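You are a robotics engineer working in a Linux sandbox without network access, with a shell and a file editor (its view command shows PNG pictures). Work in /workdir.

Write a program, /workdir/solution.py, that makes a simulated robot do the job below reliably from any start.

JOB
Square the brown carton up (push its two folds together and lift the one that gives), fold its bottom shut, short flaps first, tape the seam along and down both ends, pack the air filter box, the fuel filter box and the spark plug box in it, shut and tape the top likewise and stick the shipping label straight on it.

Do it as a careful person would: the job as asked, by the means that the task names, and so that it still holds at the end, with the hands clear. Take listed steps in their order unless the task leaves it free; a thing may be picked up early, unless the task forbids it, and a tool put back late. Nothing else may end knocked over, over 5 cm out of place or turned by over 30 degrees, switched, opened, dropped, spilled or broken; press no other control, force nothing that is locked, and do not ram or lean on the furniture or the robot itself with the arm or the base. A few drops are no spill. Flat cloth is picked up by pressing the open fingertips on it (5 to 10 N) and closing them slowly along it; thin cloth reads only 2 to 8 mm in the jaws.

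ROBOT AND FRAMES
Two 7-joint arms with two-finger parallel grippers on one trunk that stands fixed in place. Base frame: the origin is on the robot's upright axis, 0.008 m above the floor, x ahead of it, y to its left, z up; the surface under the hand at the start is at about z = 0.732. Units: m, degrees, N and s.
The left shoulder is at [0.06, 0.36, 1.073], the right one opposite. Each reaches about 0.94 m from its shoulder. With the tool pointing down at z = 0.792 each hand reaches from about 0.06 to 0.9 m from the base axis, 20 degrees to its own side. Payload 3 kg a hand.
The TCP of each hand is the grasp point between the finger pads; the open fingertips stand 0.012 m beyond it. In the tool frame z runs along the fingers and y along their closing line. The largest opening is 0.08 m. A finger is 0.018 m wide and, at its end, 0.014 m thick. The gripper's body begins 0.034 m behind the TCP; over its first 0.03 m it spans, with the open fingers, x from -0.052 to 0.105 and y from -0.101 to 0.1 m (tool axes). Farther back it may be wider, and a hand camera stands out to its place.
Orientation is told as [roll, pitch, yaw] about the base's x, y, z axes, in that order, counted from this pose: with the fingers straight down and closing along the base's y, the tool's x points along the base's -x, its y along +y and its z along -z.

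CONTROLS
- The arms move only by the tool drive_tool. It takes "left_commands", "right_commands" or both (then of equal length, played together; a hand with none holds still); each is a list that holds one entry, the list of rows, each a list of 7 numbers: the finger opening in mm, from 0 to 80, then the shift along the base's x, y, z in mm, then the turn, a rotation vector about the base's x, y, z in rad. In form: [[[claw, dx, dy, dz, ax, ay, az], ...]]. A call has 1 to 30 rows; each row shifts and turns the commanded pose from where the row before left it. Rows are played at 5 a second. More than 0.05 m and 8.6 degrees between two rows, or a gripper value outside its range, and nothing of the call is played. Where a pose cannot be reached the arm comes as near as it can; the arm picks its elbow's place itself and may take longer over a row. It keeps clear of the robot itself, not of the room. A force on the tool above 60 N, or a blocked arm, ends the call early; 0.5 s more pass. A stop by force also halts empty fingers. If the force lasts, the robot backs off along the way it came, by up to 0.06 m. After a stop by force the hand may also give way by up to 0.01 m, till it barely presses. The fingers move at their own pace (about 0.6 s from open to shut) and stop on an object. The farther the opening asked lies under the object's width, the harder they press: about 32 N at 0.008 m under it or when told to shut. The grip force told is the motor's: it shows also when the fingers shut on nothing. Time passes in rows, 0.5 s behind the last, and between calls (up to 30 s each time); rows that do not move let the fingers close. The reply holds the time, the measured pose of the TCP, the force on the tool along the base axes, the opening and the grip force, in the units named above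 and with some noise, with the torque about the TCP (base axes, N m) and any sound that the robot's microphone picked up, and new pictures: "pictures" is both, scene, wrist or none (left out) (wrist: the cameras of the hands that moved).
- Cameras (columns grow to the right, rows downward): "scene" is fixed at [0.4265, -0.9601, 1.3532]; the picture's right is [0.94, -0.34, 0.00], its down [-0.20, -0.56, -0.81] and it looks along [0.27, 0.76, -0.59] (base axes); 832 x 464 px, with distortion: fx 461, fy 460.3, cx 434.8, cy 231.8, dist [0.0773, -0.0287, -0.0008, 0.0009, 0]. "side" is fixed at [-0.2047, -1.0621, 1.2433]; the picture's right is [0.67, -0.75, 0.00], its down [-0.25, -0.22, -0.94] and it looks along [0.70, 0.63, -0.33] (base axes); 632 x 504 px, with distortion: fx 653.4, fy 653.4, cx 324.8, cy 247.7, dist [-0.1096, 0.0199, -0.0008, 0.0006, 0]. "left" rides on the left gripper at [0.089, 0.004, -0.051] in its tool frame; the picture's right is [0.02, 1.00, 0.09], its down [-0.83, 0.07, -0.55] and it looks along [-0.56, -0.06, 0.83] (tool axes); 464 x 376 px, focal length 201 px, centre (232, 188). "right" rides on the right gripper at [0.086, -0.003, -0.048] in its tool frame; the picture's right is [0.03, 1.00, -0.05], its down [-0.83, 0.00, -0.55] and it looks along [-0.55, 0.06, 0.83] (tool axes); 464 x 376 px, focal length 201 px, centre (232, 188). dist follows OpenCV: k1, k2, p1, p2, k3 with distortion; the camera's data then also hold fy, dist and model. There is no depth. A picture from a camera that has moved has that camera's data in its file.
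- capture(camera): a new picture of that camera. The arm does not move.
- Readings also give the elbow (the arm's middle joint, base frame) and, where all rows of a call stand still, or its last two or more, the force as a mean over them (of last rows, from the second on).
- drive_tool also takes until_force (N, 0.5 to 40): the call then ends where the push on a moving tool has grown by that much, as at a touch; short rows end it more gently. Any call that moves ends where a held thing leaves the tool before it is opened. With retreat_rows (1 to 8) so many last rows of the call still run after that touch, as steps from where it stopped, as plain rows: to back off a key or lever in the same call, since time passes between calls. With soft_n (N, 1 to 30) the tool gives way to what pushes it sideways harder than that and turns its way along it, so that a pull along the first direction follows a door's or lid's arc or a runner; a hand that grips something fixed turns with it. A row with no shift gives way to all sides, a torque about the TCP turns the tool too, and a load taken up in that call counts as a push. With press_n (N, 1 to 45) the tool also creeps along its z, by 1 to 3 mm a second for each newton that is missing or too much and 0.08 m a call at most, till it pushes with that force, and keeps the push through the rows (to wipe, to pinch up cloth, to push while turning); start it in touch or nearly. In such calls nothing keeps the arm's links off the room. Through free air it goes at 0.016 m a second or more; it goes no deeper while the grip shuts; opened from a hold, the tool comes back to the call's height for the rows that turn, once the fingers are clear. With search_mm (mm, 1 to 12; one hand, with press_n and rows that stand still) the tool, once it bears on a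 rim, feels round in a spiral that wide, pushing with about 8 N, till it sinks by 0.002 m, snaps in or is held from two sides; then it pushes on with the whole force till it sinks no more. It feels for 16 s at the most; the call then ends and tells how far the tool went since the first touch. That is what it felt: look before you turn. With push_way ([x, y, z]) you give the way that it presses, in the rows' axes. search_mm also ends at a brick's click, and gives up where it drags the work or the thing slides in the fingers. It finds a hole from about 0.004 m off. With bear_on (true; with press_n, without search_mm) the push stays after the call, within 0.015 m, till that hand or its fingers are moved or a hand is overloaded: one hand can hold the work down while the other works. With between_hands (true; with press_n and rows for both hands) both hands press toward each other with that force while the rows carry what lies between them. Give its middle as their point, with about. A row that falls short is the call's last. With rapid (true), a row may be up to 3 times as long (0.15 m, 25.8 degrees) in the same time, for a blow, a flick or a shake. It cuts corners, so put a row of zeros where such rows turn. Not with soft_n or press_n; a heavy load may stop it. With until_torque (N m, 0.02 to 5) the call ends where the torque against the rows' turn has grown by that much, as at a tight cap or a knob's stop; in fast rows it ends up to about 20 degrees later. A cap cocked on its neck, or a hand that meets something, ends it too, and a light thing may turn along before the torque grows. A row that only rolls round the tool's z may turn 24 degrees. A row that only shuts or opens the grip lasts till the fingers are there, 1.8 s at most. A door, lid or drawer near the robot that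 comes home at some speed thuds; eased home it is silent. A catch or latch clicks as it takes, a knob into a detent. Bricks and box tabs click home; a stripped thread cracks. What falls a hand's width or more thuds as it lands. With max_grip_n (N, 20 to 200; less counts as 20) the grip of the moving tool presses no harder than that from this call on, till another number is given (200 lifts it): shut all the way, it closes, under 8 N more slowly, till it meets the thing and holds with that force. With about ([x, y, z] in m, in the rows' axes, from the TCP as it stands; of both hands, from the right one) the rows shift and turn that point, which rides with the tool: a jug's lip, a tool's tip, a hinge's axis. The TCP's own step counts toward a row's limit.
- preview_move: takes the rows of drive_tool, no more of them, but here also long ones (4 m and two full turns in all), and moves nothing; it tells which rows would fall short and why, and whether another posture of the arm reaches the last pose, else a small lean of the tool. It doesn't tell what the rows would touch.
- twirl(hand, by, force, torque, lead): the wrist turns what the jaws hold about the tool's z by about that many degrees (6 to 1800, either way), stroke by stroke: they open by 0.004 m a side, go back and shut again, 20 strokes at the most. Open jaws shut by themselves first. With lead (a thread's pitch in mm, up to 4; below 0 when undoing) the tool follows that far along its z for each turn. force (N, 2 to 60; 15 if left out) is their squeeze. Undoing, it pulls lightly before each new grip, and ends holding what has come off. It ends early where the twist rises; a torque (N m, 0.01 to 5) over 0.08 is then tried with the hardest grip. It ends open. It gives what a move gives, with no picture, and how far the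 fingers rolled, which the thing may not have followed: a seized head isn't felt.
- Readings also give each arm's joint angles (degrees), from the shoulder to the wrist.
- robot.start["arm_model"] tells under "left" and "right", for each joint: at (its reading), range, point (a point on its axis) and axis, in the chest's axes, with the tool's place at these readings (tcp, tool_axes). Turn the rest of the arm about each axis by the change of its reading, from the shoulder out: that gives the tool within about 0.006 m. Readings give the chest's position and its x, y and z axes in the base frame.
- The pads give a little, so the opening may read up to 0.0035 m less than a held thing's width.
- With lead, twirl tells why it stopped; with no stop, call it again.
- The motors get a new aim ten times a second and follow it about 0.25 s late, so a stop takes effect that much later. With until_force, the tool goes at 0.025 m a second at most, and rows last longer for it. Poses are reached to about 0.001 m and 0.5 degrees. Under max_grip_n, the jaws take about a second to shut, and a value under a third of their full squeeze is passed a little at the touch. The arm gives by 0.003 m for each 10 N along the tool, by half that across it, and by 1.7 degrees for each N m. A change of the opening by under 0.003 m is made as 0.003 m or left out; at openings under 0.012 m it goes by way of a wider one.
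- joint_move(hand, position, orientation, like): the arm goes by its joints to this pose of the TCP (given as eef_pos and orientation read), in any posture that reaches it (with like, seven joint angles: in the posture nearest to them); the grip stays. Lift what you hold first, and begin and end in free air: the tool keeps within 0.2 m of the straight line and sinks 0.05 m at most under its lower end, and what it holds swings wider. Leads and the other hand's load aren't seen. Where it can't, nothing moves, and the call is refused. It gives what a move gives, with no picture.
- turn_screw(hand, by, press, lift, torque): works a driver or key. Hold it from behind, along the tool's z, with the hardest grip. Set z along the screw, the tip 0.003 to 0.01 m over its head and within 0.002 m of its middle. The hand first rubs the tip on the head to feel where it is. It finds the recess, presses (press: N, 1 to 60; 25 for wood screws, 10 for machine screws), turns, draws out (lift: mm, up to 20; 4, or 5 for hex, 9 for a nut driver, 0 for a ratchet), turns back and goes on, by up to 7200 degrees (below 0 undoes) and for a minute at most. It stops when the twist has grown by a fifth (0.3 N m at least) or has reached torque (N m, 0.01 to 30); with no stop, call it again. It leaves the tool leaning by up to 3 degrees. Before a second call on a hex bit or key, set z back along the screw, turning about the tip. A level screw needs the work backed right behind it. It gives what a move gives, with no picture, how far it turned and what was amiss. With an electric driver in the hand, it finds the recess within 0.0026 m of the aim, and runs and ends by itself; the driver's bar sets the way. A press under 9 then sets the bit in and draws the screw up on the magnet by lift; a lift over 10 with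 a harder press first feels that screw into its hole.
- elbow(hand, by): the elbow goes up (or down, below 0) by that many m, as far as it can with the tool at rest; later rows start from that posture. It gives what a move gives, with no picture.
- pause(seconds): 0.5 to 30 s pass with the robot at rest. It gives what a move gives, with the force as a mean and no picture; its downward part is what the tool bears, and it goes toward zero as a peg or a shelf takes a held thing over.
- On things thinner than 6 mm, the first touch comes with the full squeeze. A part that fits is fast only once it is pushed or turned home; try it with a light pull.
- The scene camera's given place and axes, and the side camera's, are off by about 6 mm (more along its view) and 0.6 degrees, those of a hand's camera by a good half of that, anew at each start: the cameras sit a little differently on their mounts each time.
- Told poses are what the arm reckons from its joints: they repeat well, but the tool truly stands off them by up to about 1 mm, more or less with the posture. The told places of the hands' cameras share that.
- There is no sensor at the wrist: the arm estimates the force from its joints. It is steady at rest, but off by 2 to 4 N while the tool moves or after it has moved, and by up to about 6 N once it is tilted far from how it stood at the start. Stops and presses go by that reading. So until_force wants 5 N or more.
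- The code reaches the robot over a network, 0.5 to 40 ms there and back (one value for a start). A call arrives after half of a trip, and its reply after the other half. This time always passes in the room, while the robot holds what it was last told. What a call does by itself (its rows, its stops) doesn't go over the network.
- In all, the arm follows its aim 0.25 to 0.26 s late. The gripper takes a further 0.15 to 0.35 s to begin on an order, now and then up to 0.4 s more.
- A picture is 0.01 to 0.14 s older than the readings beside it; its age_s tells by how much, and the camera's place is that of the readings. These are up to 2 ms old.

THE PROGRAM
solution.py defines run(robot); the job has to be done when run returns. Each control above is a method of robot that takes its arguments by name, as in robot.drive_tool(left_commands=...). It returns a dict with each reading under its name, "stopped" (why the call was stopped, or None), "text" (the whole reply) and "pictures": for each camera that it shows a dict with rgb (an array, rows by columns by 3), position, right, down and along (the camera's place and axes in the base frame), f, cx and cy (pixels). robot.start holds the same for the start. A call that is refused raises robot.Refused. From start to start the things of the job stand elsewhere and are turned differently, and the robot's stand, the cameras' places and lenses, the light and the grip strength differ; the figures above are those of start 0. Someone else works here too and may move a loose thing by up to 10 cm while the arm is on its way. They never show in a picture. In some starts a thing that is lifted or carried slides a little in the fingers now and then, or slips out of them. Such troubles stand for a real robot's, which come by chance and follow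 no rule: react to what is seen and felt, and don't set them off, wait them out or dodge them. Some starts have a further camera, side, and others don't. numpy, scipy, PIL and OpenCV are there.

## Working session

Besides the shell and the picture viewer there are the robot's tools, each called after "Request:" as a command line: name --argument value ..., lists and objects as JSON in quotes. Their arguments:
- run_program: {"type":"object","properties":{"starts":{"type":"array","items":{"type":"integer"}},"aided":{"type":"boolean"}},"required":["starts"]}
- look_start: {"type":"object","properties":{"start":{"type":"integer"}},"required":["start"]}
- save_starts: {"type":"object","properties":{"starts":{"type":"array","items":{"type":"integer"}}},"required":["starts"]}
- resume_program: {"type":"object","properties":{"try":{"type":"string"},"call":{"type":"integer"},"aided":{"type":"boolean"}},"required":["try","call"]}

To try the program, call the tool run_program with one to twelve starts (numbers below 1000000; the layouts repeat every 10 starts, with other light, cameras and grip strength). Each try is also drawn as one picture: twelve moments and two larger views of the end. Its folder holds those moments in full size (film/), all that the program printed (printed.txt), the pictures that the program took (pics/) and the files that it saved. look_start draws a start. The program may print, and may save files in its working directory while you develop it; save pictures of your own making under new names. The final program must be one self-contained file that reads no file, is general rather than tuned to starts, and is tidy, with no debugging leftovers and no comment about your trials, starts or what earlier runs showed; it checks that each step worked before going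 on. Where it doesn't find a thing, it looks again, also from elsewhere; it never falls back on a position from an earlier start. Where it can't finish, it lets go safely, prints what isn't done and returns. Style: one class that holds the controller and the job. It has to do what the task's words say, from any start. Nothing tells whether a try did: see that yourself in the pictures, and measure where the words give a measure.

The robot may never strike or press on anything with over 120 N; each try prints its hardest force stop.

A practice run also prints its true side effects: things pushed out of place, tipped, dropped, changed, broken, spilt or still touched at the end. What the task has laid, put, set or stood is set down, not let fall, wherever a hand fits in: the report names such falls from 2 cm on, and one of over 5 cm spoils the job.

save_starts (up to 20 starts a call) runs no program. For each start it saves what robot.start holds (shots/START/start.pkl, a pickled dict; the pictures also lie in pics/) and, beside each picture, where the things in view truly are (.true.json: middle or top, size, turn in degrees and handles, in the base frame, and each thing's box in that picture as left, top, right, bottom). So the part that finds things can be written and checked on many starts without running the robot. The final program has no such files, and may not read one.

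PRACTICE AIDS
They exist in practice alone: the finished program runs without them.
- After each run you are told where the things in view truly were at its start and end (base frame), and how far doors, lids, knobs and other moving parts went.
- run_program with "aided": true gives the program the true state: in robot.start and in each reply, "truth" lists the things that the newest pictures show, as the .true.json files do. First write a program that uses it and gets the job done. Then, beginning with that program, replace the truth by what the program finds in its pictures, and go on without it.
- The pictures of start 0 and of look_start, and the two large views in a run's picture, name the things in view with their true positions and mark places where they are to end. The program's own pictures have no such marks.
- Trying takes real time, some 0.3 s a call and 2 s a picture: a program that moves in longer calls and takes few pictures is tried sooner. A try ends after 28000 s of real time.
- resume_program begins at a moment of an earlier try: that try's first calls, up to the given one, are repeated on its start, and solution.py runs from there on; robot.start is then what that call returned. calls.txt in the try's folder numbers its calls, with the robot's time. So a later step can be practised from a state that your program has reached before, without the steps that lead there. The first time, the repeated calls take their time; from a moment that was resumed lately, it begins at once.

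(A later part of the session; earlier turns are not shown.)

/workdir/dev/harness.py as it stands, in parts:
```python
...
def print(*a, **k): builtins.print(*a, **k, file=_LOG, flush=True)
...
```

Request:
run_program --starts '[20,40]' --aided true

```text
start 20: the program crashed; ended at 128 s after 80 calls; force stops 0; side effects: air filter box broken; picture: runs/080_start20/film.png
truly, at the start (base frame, m): brown carton middle [0.66, -0.335, 0.734], turned -97.0 degrees; air filter box middle [0.63, -0.12, 0.751], turned -107.0 degrees; brown carton inside top [0.615, -0.33, 0.81], turned -97.0 degrees; fuel filter box middle [0.738, -0.162, 0.751], turned 170.0 degrees; spark plug box middle [0.693, 0.0, 0.745], turned 77.0 degrees; shipping label middle [0.796, -0.023, 0.807], turned -119.0 degrees; brown carton back bottom flap middle [0.553, -0.473, 0.743], turned to 0.0 degrees (shut 90.0, open 0.0); brown carton right bottom flap middle [0.552, -0.508, 0.736], turned to -0.0 degrees (shut 90.0, open 0.0); brown carton front bottom flap middle [0.571, -0.324, 0.734], turned to 0.0 degrees (shut 90.0, open 0.0); brown carton back wall middle [0.641, -0.484, 0.743], turned to 178.0 degrees (shut 90.0, open 0.0); brown carton left bottom flap middle [0.58, -0.29, 0.74], turned to 0.0 degrees (shut 90.0, open 0.0); brown carton right wall middle [0.636, -0.519, 0.736], turned to 2.0 degrees (shut 90.0, open 0.0); label feeder middle [0.819, -0.035, 0.769], turned -119.0 degrees; brown carton left wall middle [0.664, -0.301, 0.74], turned to 2.0 degrees (shut 90.0, open 0.0); brown carton back top flap middle [0.729, -0.495, 0.743], turned to 0.0 degrees (shut 90.0, open 0.0); brown carton right top flap middle [0.72, -0.53, 0.736], turned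 to -0.0 degrees (shut 90.0, open 0.0)
truly, at the end (base frame, m): brown carton middle [0.66, -0.335, 0.734], turned -97.0 degrees; air filter box middle [0.63, -0.12, 0.751], turned -107.0 degrees; brown carton inside top [0.615, -0.33, 0.81], turned -97.0 degrees; fuel filter box middle [0.827, -0.168, 0.751], turned 174.0 degrees; spark plug box middle [0.693, 0.0, 0.745], turned 77.0 degrees; shipping label middle [0.797, -0.023, 0.807], turned -118.0 degrees; brown carton back bottom flap middle [0.553, -0.473, 0.743], turned to 0.0 degrees (shut 90.0, open 0.0); brown carton front bottom flap middle [0.571, -0.324, 0.734], turned to 0.0 degrees (shut 90.0, open 0.0); brown carton right bottom flap middle [0.552, -0.508, 0.736], turned to -0.0 degrees (shut 90.0, open 0.0); brown carton left bottom flap middle [0.58, -0.29, 0.74], turned to 0.0 degrees (shut 90.0, open 0.0); brown carton back wall middle [0.641, -0.484, 0.743], turned to 178.0 degrees (shut 90.0, open 0.0); brown carton right wall middle [0.636, -0.519, 0.736], turned to 2.0 degrees (shut 90.0, open 0.0); brown carton left wall middle [0.664, -0.301, 0.74], turned to 2.0 degrees (shut 90.0, open 0.0); brown carton back top flap middle [0.729, -0.495, 0.743], turned to 0.0 degrees (shut 90.0, open 0.0); brown carton right top flap middle [0.72, -0.53, 0.736], turned to -0.0 degrees (shut 90.0, open 0.0); brown carton front top flap middle [0.748, -0.347, 0.734], turned to 0.0 degrees (shut 90.0, open 0.0)
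truly, parts that move: brown carton back bottom flap turns from 90 (shut) to 0 (open) degrees: 0 at the start, 0 to 0 on the way, 0 at the end; brown carton right bottom flap turns from 90 (shut) to 0 (open) degrees: -0 at the start, -0 to -0 on the way, -0 at the end; brown carton front bottom flap turns from 90 (shut) to 0 (open) degrees: 0 at the start, 0 to 0 on the way, 0 at the end; brown carton back wall turns from 90 (shut) to 0 (open) degrees: 178 at the start, 178 to 178 on the way, 178 at the end; brown carton left bottom flap turns from 90 (shut) to 0 (open) degrees: 0 at the start, 0 to 0 on the way, 0 at the end; brown carton right wall turns from 90 (shut) to 0 (open) degrees: 2 at the start, 2 to 2 on the way, 2 at the end; brown carton left wall turns from 90 (shut) to 0 (open) degrees: 2 at the start, 2 to 2 on the way, 2 at the end; brown carton back top flap turns from 90 (shut) to 0 (open) degrees: 0 at the start, 0 to 0 on the way, 0 at the end
test only

start 40: the program crashed; ended at 48 s after 30 calls; force stops 0; side effects: air filter box broken; fuel filter box broken; picture: runs/080_start40/film.png
truly, at the start (base frame, m): brown carton middle [0.66, -0.335, 0.734], turned -97.0 degrees; air filter box middle [0.63, -0.12, 0.751], turned -107.0 degrees; brown carton inside top [0.615, -0.33, 0.81], turned -97.0 degrees; fuel filter box middle [0.738, -0.162, 0.751], turned 170.0 degrees; spark plug box middle [0.693, 0.0, 0.745], turned 77.0 degrees; shipping label middle [0.796, -0.023, 0.807], turned -119.0 degrees; brown carton back bottom flap middle [0.553, -0.473, 0.743], turned to 0.0 degrees (shut 90.0, open 0.0); brown carton front bottom flap middle [0.571, -0.324, 0.734], turned to 0.0 degrees (shut 90.0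, open 0.0); brown carton left bottom flap middle [0.58, -0.29, 0.74], turned to 0.0 degrees (shut 90.0, open 0.0); brown carton right bottom flap middle [0.552, -0.508, 0.736], turned to -0.0 degrees (shut 90.0, open 0.0); brown carton back wall middle [0.641, -0.484, 0.743], turned to 178.0 degrees (shut 90.0, open 0.0); brown carton left wall middle [0.664, -0.301, 0.74], turned to 2.0 degrees (shut 90.0, open 0.0); brown carton right wall middle [0.636, -0.519, 0.736], turned to 2.0 degrees (shut 90.0, open 0.0); label feeder middle [0.819, -0.035, 0.769], turned -119.0 degrees; brown carton left top flap middle [0.748, -0.311, 0.74], turned to 0.0 degrees (shut 90.0, open 0.0); brown carton back top flap middle [0.729, -0.495, 0.743], turned to 0.0 degrees (shut 90.0, open 0.0)
truly, at the end (base frame, m): brown carton middle [0.66, -0.335, 0.734], turned -97.0 degrees; air filter box middle [0.63, -0.12, 0.751], turned -107.0 degrees; brown carton inside top [0.615, -0.33, 0.81], turned -97.0 degrees; fuel filter box middle [0.739, -0.161, 0.751], turned 171.0 degrees; spark plug box middle [0.693, 0.0, 0.745], turned 77.0 degrees; shipping label middle [0.797, -0.022, 0.807], turned -118.0 degrees; brown carton back bottom flap middle [0.553, -0.473, 0.743], turned to 0.0 degrees (shut 90.0, open 0.0); brown carton front bottom flap middle [0.571, -0.324, 0.734], turned to 0.0 degrees (shut 90.0, open 0.0); brown carton right bottom flap middle [0.552, -0.508, 0.736], turned to -0.0 degrees (shut 90.0, open 0.0); brown carton left bottom flap middle [0.58, -0.29, 0.74], turned to 0.0 degrees (shut 90.0, open 0.0); brown carton back wall middle [0.641, -0.484, 0.743], turned to 178.0 degrees (shut 90.0, open 0.0); brown carton right wall middle [0.636, -0.519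, 0.736], turned to 2.0 degrees (shut 90.0, open 0.0); brown carton left wall middle [0.664, -0.301, 0.74], turned to 2.0 degrees (shut 90.0, open 0.0); brown carton back top flap middle [0.729, -0.495, 0.743], turned to 0.0 degrees (shut 90.0, open 0.0); brown carton right top flap middle [0.72, -0.53, 0.736], turned to -0.0 degrees (shut 90.0, open 0.0); brown carton front top flap middle [0.748, -0.347, 0.734], turned to 0.0 degrees (shut 90.0, open 0.0)
truly, parts that move: brown carton back bottom flap turns from 90 (shut) to 0 (open) degrees: 0 at the start, 0 to 0 on the way, 0 at the end; brown carton front bottom flap turns from 90 (shut) to 0 (open) degrees: 0 at the start, 0 to 0 on the way, 0 at the end; brown carton left bottom flap turns from 90 (shut) to 0 (open) degrees: 0 at the start, 0 to 0 on the way, 0 at the end; brown carton right bottom flap turns from 90 (shut) to 0 (open) degrees: -0 at the start, -0 to -0 on the way, -0 at the end; brown carton back wall turns from 90 (shut) to 0 (open) degrees: 178 at the start, 178 to 178 on the way, 178 at the end; brown carton left wall turns from 90 (shut) to 0 (open) degrees: 2 at the start, 2 to 2 on the way, 2 at the end; brown carton right wall turns from 90 (shut) to 0 (open) degrees: 2 at the start, 2 to 2 on the way, 2 at the end; brown carton left top flap turns from 90 (shut) to 0 (open) degrees: 0 at the start, 0 to 0 on the way, 0 at the end
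test only
```

```bash
cd /workdir && cat runs/080*/log.txt
```

```text
 air filter box 51.0 200
 1.6 0.3: 50.3/4 50.3/4 47.9/3heard: crackstopped in row 4 (le 49.0/0 49.0/0 
 fuel filter box 39.0 20
 1.6 0.3: 37.4/0 37.4/0 37.4/0 37.4/0 37.4/0 
 1.6 0: 37.4/0 37.4/0 36.4/0 37.4/0 37.4/0 
 2.0 0.3: 37.4/0 37.4/0 38.4/0 37.4/0 36.4/0 
 2.0 0: 37.4/0 36.4/0 38.4/0 37.7/0 37.1/0 
 2.5 0.3: 37.1/0 37.1/0 38.1/0 37.1/0 36.0/0 
 2.5 0: 36.0/0 36.0/0 38.1/0 37.1/0 36.0/0 
 air filter box 51.0 200
 1.6 0.3: 50.2/8 50.3/7 50.3/7 42.2/18heard: crackstopped in row 3 (le 49.1/0 
 fuel filter box 39.0 20
 1.6 0.3: 37.7/0heard: crackstopped in row 4 (ri 38.2/0 39.1/0 37.1/0 37.1/0 
```

```bash
cd /workdir && cat > solution.py <<'E'
import numpy as np
def run(robot):
    out = open('log.txt', 'w')
    F = lambda r: '.' if r['right_finger_gap'] > 0.0224 else '0123456789XX'[round(r['right_grasp_force'] / 6.6)]
    def rows(ws, dz=0, **k): return robot.drive_tool(right_commands=[[[float(w), 0, 0, dz * (-1) ** i, 0, 0, 0] for i, w in enumerate(ws)]], **k)
    for limit in (200, 20):
        rows([80], max_grip_n=limit)
        print('\n', limit, end='', file=out)
        for u in (0.3, 0.45, 0.55, 0.7, 0.9, 1.0, 1.15, 1.3, 1.6, 2, 2.5, 3, 4, 22):
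            print(f'\n{u:4}: ', end='', file=out); w = 22 - u
            for k, up in enumerate((4, 5.3, 6.1, 7.6, 9, 10.4, 12.2, 15, 18.3, 21, 25, 30)):
                rows([max(w, 19) + up])
                print(F(rows([w], 0.3 * (-1) ** k)) + F(robot.pause(seconds=0.5)) + F(robot.pause(seconds=0.7)), end=' ', file=out, flush=True)
    rows([60]); out.flush()
    raise SystemExit('test only')
E
```

```text
(no output)
```

Request:
resume_program --try "064_start23" --call 202

```text
start 23: the program crashed; ended at 2109 s after 1347 calls; force stops 0; side effects: none; picture: runs/081_start23/film.png
truly, at the start (base frame, m): brown carton middle [0.74, 0.001, 0.749], turned -104.0 degrees; air filter box middle [0.659, 0.205, 0.767], turned -112.0 degrees; brown carton inside top [0.696, 0.012, 0.825], turned -104.0 degrees; fuel filter box middle [0.793, 0.19, 0.767], turned 109.0 degrees; spark plug box middle [0.747, 0.299, 0.761], turned 175.0 degrees; shipping label middle [0.91, 0.198, 0.822], turned -93.0 degrees; brown carton back bottom flap middle [0.618, -0.124, 0.758], turned to 0.0 degrees (shut 90.0, open 0.0); brown carton right bottom flap middle [0.613, -0.159, 0.751], turned to -0.0 degrees (shut 90.0, open 0.0); brown carton front bottom flap middle [0.653, 0.022, 0.749], turned to 0.0 degrees (shut 90.0, open 0.0); brown carton back wall middle [0.704, -0.145, 0.758], turned to 178.0 degrees (shut 90.0, open 0.0); brown carton left bottom flap middle [0.665, 0.055, 0.755], turned to 0.0 degrees (shut 90.0, open 0.0); brown carton right wall middle [0.696, -0.179, 0.751], turned to 2.0 degrees (shut 90.0, open 0.0); brown carton left wall middle [0.748, 0.035, 0.755], turned to 2.0 degrees (shut 90.0, open 0.0); brown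 carton back top flap middle [0.79, -0.166, 0.758], turned to 0.0 degrees (shut 90.0, open 0.0); brown carton right top flap middle [0.778, -0.199, 0.751], turned to -0.0 degrees (shut 90.0, open 0.0); brown carton front top flap middle [0.826, -0.02, 0.749], turned to 0.0 degrees (shut 90.0, open 0.0)
truly, at the end (base frame, m): brown carton middle [0.658, -0.188, 0.873], turned -11.0 degrees; air filter box middle [0.636, 0.384, 0.767], turned -111.0 degrees; fuel filter box middle [0.848, 0.336, 0.767], turned 78.0 degrees; spark plug box middle [0.755, 0.36, 0.761], turned 176.0 degrees; shipping label middle [0.91, 0.198, 0.822], turned -93.0 degrees; red tape gun middle [0.791, -0.506, 0.776], turned 8.0 degrees; brown carton front bottom flap middle [0.663, -0.158, 0.947], turned to 53.3 degrees (shut 90.0, open 0.0); brown carton left bottom flap middle [0.603, -0.101, 0.919], turned to 92.0 degrees (shut 90.0, open 0.0); brown carton back bottom flap middle [0.687, -0.069, 0.947], turned to 53.3 degrees (shut 90.0, open 0.0); brown carton left wall middle [0.566, -0.092, 0.873], turned to 87.4 degrees (shut 90.0, open 0.0); brown carton front top flap middle [0.658, -0.187, 0.785], turned to 2.0 degrees (shut 90.0, open 0.0); brown carton back wall middle [0.693, -0.039, 0.873], turned to 92.6 degrees (shut 90.0, open 0.0); brown carton right top flap middle [0.785, -0.135, 0.789], turned to -0.0 degrees (shut 90.0, open 0.0); brown carton left top flap middle [0.566, -0.092, 0.789], turned to 0.0 degrees (shut 90.0, open 0.0); brown carton back top flap middle [0.693, -0.039, 0.785], turned to -0.1 degrees (shut 90.0, open 0.0)
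truly, parts that move: brown carton back bottom flap turns from 90 (shut) to 0 (open) degrees: 0 at the start, 0 to 53.3 on the way, 53.3 at the end; brown carton right bottom flap turns from 90 (shut) to 0 (open) degrees: -0 at the start, -0 to -0 on the way, -0 at the end; brown carton front bottom flap turns from 90 (shut) to 0 (open) degrees: 0 at the start, 0 to 53.3 on the way, 53.3 at the end; brown carton back wall turns from 90 (shut) to 0 (open) degrees: 178 at the start, 92.6 to 178 on the way, 92.6 at the end; brown carton left bottom flap turns from 90 (shut) to 0 (open) degrees: 0 at the start, 0 to 92 on the way, 92 at the end; brown carton right wall turns from 90 (shut) to 0 (open) degrees: 2 at the start, 2 to 2 on the way, 2 at the end; brown carton left wall turns from 90 (shut) to 0 (open) degrees: 2 at the start, 2 to 87.4 on the way, 87.4 at the end; brown carton back top flap turns from 90 (shut) to 0 (open) degrees: 0 at the start, -0.1 to 0 on the way, -0.1 at the end
test only
```

```bash
cd /workdir && cat runs/081*/log.txt
```

```text
 200
 0.3: 111 000 000 000 000 000 000 000 000 000 000 000 
0.45: 111 XXX XXX 000 000 111 000 000 000 000 000 000 
0.55: 111 111 111 111 111 111 111 111 111 111 111 111 
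 0.7: 111 111 111 111 111 111 111 111 111 111 111 111 
 0.9: 222 222 222 422 422 222 422 422 222 222 222 422 
 1.0: 222 222 222 222 222 422 222 222 222 422 222 222 
1.15: 222 222 422 222 422 422 222 222 222 222 222 222 
 1.3: 333 333 333 333 333 333 333 333 333 333 333 333 
 1.6: 333 333 333 333 333 333 333 333 333 333 333 333 
   2: 444 444 444 444 444 444 444 444 444 444 444 444 
 2.5: 444 444 444 555 444 444 455 444 444 444 444 444 
   3: 666 666 666 666 666 666 666 666 666 666 666 666 
   4: 888 777 777 777 777 777 777 777 777 777 777 777 
  22: XXX XXX XXX XXX XXX XXX XXX XXX XXX XXX XXX XXX 
 20
 0.3: ... 111 000 ... 000 ... 000 000 000 000 ... 101 
0.45: ... 000 000 ... 000 ... 000 000 111 000 000 000 
0.55: 041 000 311 ... .11 ... 000 111 000 111 000 111 
 0.7: 000 111 311 ... 311 ... 111 311 000 111 000 111 
 0.9: 000 222 422 .22 322 222 322 322 322 322 000 322 
 1.0: 222 222 322 422 322 222 322 322 322 322 000 322 
1.15: 000 222 422 000 322 ... 111 322 322 322 000 422 
 1.3: 333 222 333 333 333 .22 333 333 333 333 000 333 
 1.6: 333 333 333 000 333 333 333 333 333 333 333 333 
   2: 333 333 333 033 333 333 333 333 333 333 333 333 
 2.5: 333 333 333 333 033 333 333 333 333 333 333 233 
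   3: 333 333 222 333 222 333 333 333 333 222 333 333 
   4: 333 222 222 333 333 333 333 333 333 333 333 333 
  22: 333 333 333 333 333 333 333 333 222 333 333 333 
```

```bash
cd /workdir && cat > solution.py <<'E'
import numpy as np
def run(robot):
    out = open('log.txt', 'w')
    T = {t['name']: t for t in robot.start['truth']}
    for name in ('air filter box', 'fuel filter box'):
        p = np.array(T[name]['centre']) + [0, 0, 0.013]; W = sorted(T[name]['size'])[1] * 1000; yaw = (T[name]['yaw'] + 110) % 180 - 110
        h = 'left' if p[1] > -0.14 else 'right'
        def fmt(r): return f"{r[h + '_finger_gap'] * 1000:.1f}/{r[h + '_grasp_force']:.0f}" + ''.join(l for l in r['text'].splitlines() if 'heard' in l) + (r['stopped'] or '')[:20]
        def rows(R, **k): return robot.drive_tool(**{h + '_commands': [[[float(x) for x in (list(r) + [0] * 7)[:7]] for r in R]]}, **k)
        robot.joint_move(hand=h, position=[p[0] - 0.03, p[1], p[2] + 0.18], orientation=[0, 0, yaw]); rows([[80, 10, 0, -30]] * 3 + [[W + 20, 0, 0, -30]] * 3, max_grip_n=20)
        print('\n', name, W, h, end=': ', file=out); w = W - 3.0
        for k in range(8):
            rows([[w + (6, 12.2, 7.6, 20.8, 5.3, 9, 15, 6.5)[k]]])
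            r = rows([[w]] * 3)
            print(f'{w:.1f}>' + fmt(r), fmt(robot.pause(seconds=3)), end=' | ', file=out, flush=True)
            if 'crack' in r['text']: break
            w = min(w, r[h + '_finger_gap'] * 1000 - 1.6)
        rows([[W + 20]]); rows([[W + 20, -5, 0, 30]] * 6); robot.joint_move(hand=h, position=[0.5, 0.4 * (1 if h == 'left' else -1), 1.0], orientation=[0, 0, 0])
        print('full', fmt(rows([[0]] * 3, max_grip_n=200)), file=out); rows([[80]])
    out.flush()
    raise SystemExit('test only')
E
```

```text
(no output)
```

Request:
run_program --starts '[20,40,31]' --aided true

```text
start 20: the program crashed; ended at 72 s after 35 calls; force stops 1, the hardest at 76 N; side effects: air filter box broken; fuel filter box broken; picture: runs/082_start20/film.png
truly, at the start (base frame, m): brown carton middle [0.66, -0.335, 0.734], turned -97.0 degrees; air filter box middle [0.63, -0.12, 0.751], turned -107.0 degrees; brown carton inside top [0.615, -0.33, 0.81], turned -97.0 degrees; fuel filter box middle [0.738, -0.162, 0.751], turned 170.0 degrees; spark plug box middle [0.693, 0.0, 0.745], turned 77.0 degrees; shipping label middle [0.796, -0.023, 0.807], turned -119.0 degrees; brown carton back bottom flap middle [0.553, -0.473, 0.743], turned to 0.0 degrees (shut 90.0, open 0.0); brown carton right bottom flap middle [0.552, -0.508, 0.736], turned to -0.0 degrees (shut 90.0, open 0.0); brown carton front bottom flap middle [0.571, -0.324, 0.734], turned to 0.0 degrees (shut 90.0, open 0.0); brown carton back wall middle [0.641, -0.484, 0.743], turned to 178.0 degrees (shut 90.0, open 0.0); brown carton left bottom flap middle [0.58, -0.29, 0.74], turned to 0.0 degrees (shut 90.0, open 0.0); brown carton right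 wall middle [0.636, -0.519, 0.736], turned to 2.0 degrees (shut 90.0, open 0.0); label feeder middle [0.819, -0.035, 0.769], turned -119.0 degrees; brown carton left wall middle [0.664, -0.301, 0.74], turned to 2.0 degrees (shut 90.0, open 0.0); brown carton back top flap middle [0.729, -0.495, 0.743], turned to 0.0 degrees (shut 90.0, open 0.0); brown carton right top flap middle [0.72, -0.53, 0.736], turned to -0.0 degrees (shut 90.0, open 0.0)
truly, at the end (base frame, m): brown carton middle [0.66, -0.335, 0.734], turned -97.0 degrees; air filter box middle [0.629, -0.12, 0.751], turned -107.0 degrees; brown carton inside top [0.615, -0.33, 0.81], turned -97.0 degrees; fuel filter box middle [0.738, -0.162, 0.751], turned 170.0 degrees; spark plug box middle [0.693, 0.0, 0.745], turned 77.0 degrees; shipping label middle [0.796, -0.023, 0.807], turned -119.0 degrees; brown carton back bottom flap middle [0.553, -0.473, 0.743], turned to 0.0 degrees (shut 90.0, open 0.0); brown carton front bottom flap middle [0.571, -0.324, 0.734], turned to 0.0 degrees (shut 90.0, open 0.0); brown carton right bottom flap middle [0.552, -0.508, 0.736], turned to -0.0 degrees (shut 90.0, open 0.0); brown carton left bottom flap middle [0.58, -0.29, 0.74], turned to 0.0 degrees (shut 90.0, open 0.0); brown carton back wall middle [0.641, -0.484, 0.743], turned to 178.0 degrees (shut 90.0, open 0.0); brown carton right wall middle [0.636, -0.519, 0.736], turned to 2.0 degrees (shut 90.0, open 0.0); brown carton left wall middle [0.664, -0.301, 0.74], turned to 2.0 degrees (shut 90.0, open 0.0); brown carton back top flap middle [0.729, -0.495, 0.743], turned to 0.0 degrees (shut 90.0, open 0.0); brown carton right top flap middle [0.72, -0.53, 0.736], turned to -0.0 degrees (shut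 90.0, open 0.0); brown carton front top flap middle [0.748, -0.347, 0.734], turned to 0.0 degrees (shut 90.0, open 0.0)
truly, parts that move: brown carton back bottom flap turns from 90 (shut) to 0 (open) degrees: 0 at the start, 0 to 0 on the way, 0 at the end; brown carton right bottom flap turns from 90 (shut) to 0 (open) degrees: -0 at the start, -0 to -0 on the way, -0 at the end; brown carton front bottom flap turns from 90 (shut) to 0 (open) degrees: 0 at the start, 0 to 0 on the way, 0 at the end; brown carton back wall turns from 90 (shut) to 0 (open) degrees: 178 at the start, 178 to 178 on the way, 178 at the end; brown carton left bottom flap turns from 90 (shut) to 0 (open) degrees: 0 at the start, 0 to 0 on the way, 0 at the end; brown carton right wall turns from 90 (shut) to 0 (open) degrees: 2 at the start, 2 to 2 on the way, 2 at the end; brown carton left wall turns from 90 (shut) to 0 (open) degrees: 2 at the start, 2 to 2 on the way, 2 at the end; brown carton back top flap turns from 90 (shut) to 0 (open) degrees: 0 at the start, 0 to 0 on the way, 0 at the end
test only

start 40: the program crashed; ended at 131 s after 62 calls; force stops 1, the hardest at 60 N; side effects: air filter box broken; picture: runs/082_start40/film.png
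truly, at the start (base frame, m): brown carton middle [0.66, -0.335, 0.734], turned -97.0 degrees; air filter box middle [0.63, -0.12, 0.751], turned -107.0 degrees; brown carton inside top [0.615, -0.33, 0.81], turned -97.0 degrees; fuel filter box middle [0.738, -0.162, 0.751], turned 170.0 degrees; spark plug box middle [0.693, 0.0, 0.745], turned 77.0 degrees; shipping label middle [0.796, -0.023, 0.807], turned -119.0 degrees; brown carton back bottom flap middle [0.553, -0.473, 0.743], turned to 0.0 degrees (shut 90.0, open 0.0); brown carton front bottom flap middle [0.571, -0.324, 0.734], turned to 0.0 degrees (shut 90.0, open 0.0); brown carton left bottom flap middle [0.58, -0.29, 0.74], turned to 0.0 degrees (shut 90.0, open 0.0); brown carton right bottom flap middle [0.552, -0.508, 0.736], turned to -0.0 degrees (shut 90.0, open 0.0); brown carton back wall middle [0.641, -0.484, 0.743], turned to 178.0 degrees (shut 90.0, open 0.0); brown carton left wall middle [0.664, -0.301, 0.74], turned to 2.0 degrees (shut 90.0, open 0.0); brown carton right wall middle [0.636, -0.519, 0.736], turned to 2.0 degrees (shut 90.0, open 0.0); label feeder middle [0.819, -0.035, 0.769], turned -119.0 degrees; brown carton left top flap middle [0.748, -0.311, 0.74], turned to 0.0 degrees (shut 90.0, open 0.0); brown carton back top flap middle [0.729, -0.495, 0.743], turned to 0.0 degrees (shut 90.0, open 0.0)
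truly, at the end (base frame, m): brown carton middle [0.66, -0.335, 0.734], turned -97.0 degrees; air filter box middle [0.63, -0.12, 0.751], turned -107.0 degrees; brown carton inside top [0.615, -0.33, 0.81], turned -97.0 degrees; fuel filter box middle [0.738, -0.162, 0.751], turned 170.0 degrees; spark plug box middle [0.693, 0.0, 0.745], turned 77.0 degrees; shipping label middle [0.797, -0.022, 0.807], turned -119.0 degrees; brown carton back bottom flap middle [0.553, -0.473, 0.743], turned to 0.0 degrees (shut 90.0, open 0.0); brown carton front bottom flap middle [0.571, -0.324, 0.734], turned to 0.0 degrees (shut 90.0, open 0.0); brown carton right bottom flap middle [0.552, -0.508, 0.736], turned to -0.0 degrees (shut 90.0, open 0.0); brown carton left bottom flap middle [0.58, -0.29, 0.74], turned to 0.0 degrees (shut 90.0, open 0.0); brown carton back wall middle [0.641, -0.484, 0.743], turned to 178.0 degrees (shut 90.0, open 0.0); brown carton right wall middle [0.636, -0.519, 0.736], turned to 2.0 degrees (shut 90.0, open 0.0); brown carton left wall middle [0.664, -0.301, 0.74], turned to 2.0 degrees (shut 90.0, open 0.0); brown carton back top flap middle [0.729, -0.495, 0.743], turned to 0.0 degrees (shut 90.0, open 0.0); brown carton right top flap middle [0.72, -0.53, 0.736], turned to -0.0 degrees (shut 90.0, open 0.0); brown carton front top flap middle [0.748, -0.347, 0.734], turned to 0.0 degrees (shut 90.0, open 0.0)
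truly, parts that move: brown carton back bottom flap turns from 90 (shut) to 0 (open) degrees: 0 at the start, 0 to 0 on the way, 0 at the end; brown carton front bottom flap turns from 90 (shut) to 0 (open) degrees: 0 at the start, 0 to 0 on the way, 0 at the end; brown carton left bottom flap turns from 90 (shut) to 0 (open) degrees: 0 at the start, 0 to 0 on the way, 0 at the end; brown carton right bottom flap turns from 90 (shut) to 0 (open) degrees: -0 at the start, -0 to -0 on the way, -0 at the end; brown carton back wall turns from 90 (shut) to 0 (open) degrees: 178 at the start, 178 to 178 on the way, 178 at the end; brown carton left wall turns from 90 (shut) to 0 (open) degrees: 2 at the start, 2 to 2 on the way, 2 at the end; brown carton right wall turns from 90 (shut) to 0 (open) degrees: 2 at the start, 2 to 2 on the way, 2 at the end; brown carton left top flap turns from 90 (shut) to 0 (open) degrees: 0 at the start, 0 to 0 on the way, 0 at the end
test only

start 31: the program crashed; ended at 61 s after 32 calls; force stops 0; side effects: none; picture: runs/082_start31/film.png
truly, at the start (base frame, m): air filter box middle [0.618, -0.2, 0.762], turned 130.0 degrees; brown carton inside top [0.712, -0.359, 0.822], turned -107.0 degrees; fuel filter box middle [0.798, -0.079, 0.762], turned -23.0 degrees; spark plug box middle [0.736, -0.163, 0.757], turned -96.0 degrees; shipping label middle [0.918, -0.122, 0.819], turned -97.0 degrees; brown carton back bottom flap middle [0.626, -0.489, 0.754], turned to 0.0 degrees (shut 90.0, open 0.0); brown carton right bottom flap middle [0.619, -0.524, 0.748], turned to -0.0 degrees (shut 90.0, open 0.0); brown carton front bottom flap middle [0.67, -0.346, 0.745], turned to 0.0 degrees (shut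 90.0, open 0.0); brown carton left bottom flap middle [0.684, -0.314, 0.752], turned to 0.0 degrees (shut 90.0, open 0.0); brown carton back wall middle [0.71, -0.516, 0.754], turned to 178.0 degrees (shut 90.0, open 0.0); brown carton right wall middle [0.7, -0.55, 0.748], turned to 2.0 degrees (shut 90.0, open 0.0)
truly, at the end (base frame, m): air filter box middle [0.618, -0.2, 0.762], turned 130.0 degrees; brown carton inside top [0.712, -0.359, 0.822], turned -107.0 degrees; fuel filter box middle [0.798, -0.079, 0.762], turned -23.0 degrees; spark plug box middle [0.736, -0.163, 0.757], turned -96.0 degrees; shipping label middle [0.918, -0.122, 0.819], turned -97.0 degrees; brown carton back bottom flap middle [0.626, -0.489, 0.754], turned to 0.0 degrees (shut 90.0, open 0.0); brown carton right bottom flap middle [0.619, -0.524, 0.748], turned to -0.0 degrees (shut 90.0, open 0.0); brown carton front bottom flap middle [0.67, -0.346, 0.745], turned to 0.0 degrees (shut 90.0, open 0.0); brown carton left bottom flap middle [0.684, -0.314, 0.752], turned to 0.0 degrees (shut 90.0, open 0.0); brown carton back wall middle [0.71, -0.516, 0.754], turned to 178.0 degrees (shut 90.0, open 0.0); brown carton right wall middle [0.7, -0.55, 0.748], turned to 2.0 degrees (shut 90.0, open 0.0); brown carton left wall middle [0.766, -0.339, 0.752], turned to 2.0 degrees (shut 90.0, open 0.0); brown carton back top flap middle [0.795, -0.542, 0.754], turned to 0.0 degrees (shut 90.0, open 0.0); brown carton right top flap middle [0.781, -0.575, 0.748], turned to -0.0 degrees (shut 90.0, open 0.0); brown carton front top flap middle [0.84, -0.399, 0.745], turned to 0.0 degrees (shut 90.0, open 0.0); brown carton left top flap middle [0.847, -0.365, 0.752], turned to 0.0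 degrees (shut 90.0, open 0.0)
truly, parts that move: brown carton back bottom flap turns from 90 (shut) to 0 (open) degrees: 0 at the start, 0 to 0 on the way, 0 at the end; brown carton right bottom flap turns from 90 (shut) to 0 (open) degrees: -0 at the start, -0 to -0 on the way, -0 at the end; brown carton front bottom flap turns from 90 (shut) to 0 (open) degrees: 0 at the start, 0 to 0 on the way, 0 at the end; brown carton left bottom flap turns from 90 (shut) to 0 (open) degrees: 0 at the start, 0 to 0 on the way, 0 at the end; brown carton back wall turns from 90 (shut) to 0 (open) degrees: 178 at the start, 178 to 178 on the way, 178 at the end; brown carton right wall turns from 90 (shut) to 0 (open) degrees: 2 at the start, 2 to 2 on the way, 2 at the end; brown carton left wall turns from 90 (shut) to 0 (open) degrees: 2 at the start, 2 to 2 on the way, 2 at the end; brown carton left top flap turns from 90 (shut) to 0 (open) degrees: 0 at the start, 0 to 0 on the way, 0 at the end
Traceback (most recent call last):
  File "solution.py", line 10, in run
    robot.joint_move(hand=h, position=[p[0] - 0.03, p[1], p[2] + 0.18], orientation=[0, 0, yaw]); rows([[80, 10, 0, -30]] * 3 + [[W + 20, 0, 0, -30]] * 3, max_grip_n=20)
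    ~~~~~~~~~~~~~~~~^^^^^^^^^^^^^^^^^^^^^^^^^^^^^^^^^^^^^^^^^^^^^^^^^^^^^^^^^^^^^^^^^^^^^^^^^^^^
Refused: it found no way there; nothing moved
```

```bash
cd /workdir && tail -n 20 runs/082*/log.txt
```

```text
==> runs/082_start20/log.txt <==

 air filter box 51.0 left: 48.0>47.6/0stopped in row 3 (le 47.9/2 | 46.0>46.9/7 46.9/6 | 45.3>46.2/7heard: crack 46.2/7 | full 0.0/26

 fuel filter box 39.0 right: 36.0>36.7/4 36.7/4 | 35.1>36.0/6 36.0/6 | 34.4>35.4/7 35.4/7 | 33.8>34.7/8heard: crack 34.7/8 | full 0.0/24

==> runs/082_start31/log.txt <==

 air filter box 51.0 right: 48.0>50.2/5 50.2/6 | 48.0>50.5/4 50.5/5 | 48.0>50.5/4 50.5/5 | 48.0>50.5/5 50.5/5 | 48.0>50.5/4 50.5/5 | 48.0>50.5/4 50.5/4 | 48.0>50.5/4 50.5/4 | 48.0>50.5/4 50.5/4 | full 0.0/15

==> runs/082_start40/log.txt <==

 air filter box 51.0 left: 48.0>48.8/11 48.8/11 | 47.2>48.1/12 48.0/11 | 46.5>47.8/12 47.8/12 | 46.2>47.8/12 47.8/12 | 46.2>47.2/13 47.2/14 | 45.6>47.2/12 47.2/11 | 45.6>47.2/12 47.2/12 | 45.6>46.6/13heard: crack 46.6/14 | full 0.0/51

 fuel filter box 39.0 right: 36.0>37.4/10 37.4/11 | 35.8>36.5/11 36.5/12 | 34.9>36.1/12 36.1/12 | 34.5>35.4/12 35.4/12 | 33.8>35.5/12 35.5/11 | 33.8>35.5/12 35.5/12 | 33.8>35.5/12 35.5/12 | 33.8>34.9/13 34.9/12 | full 0.0/44
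```

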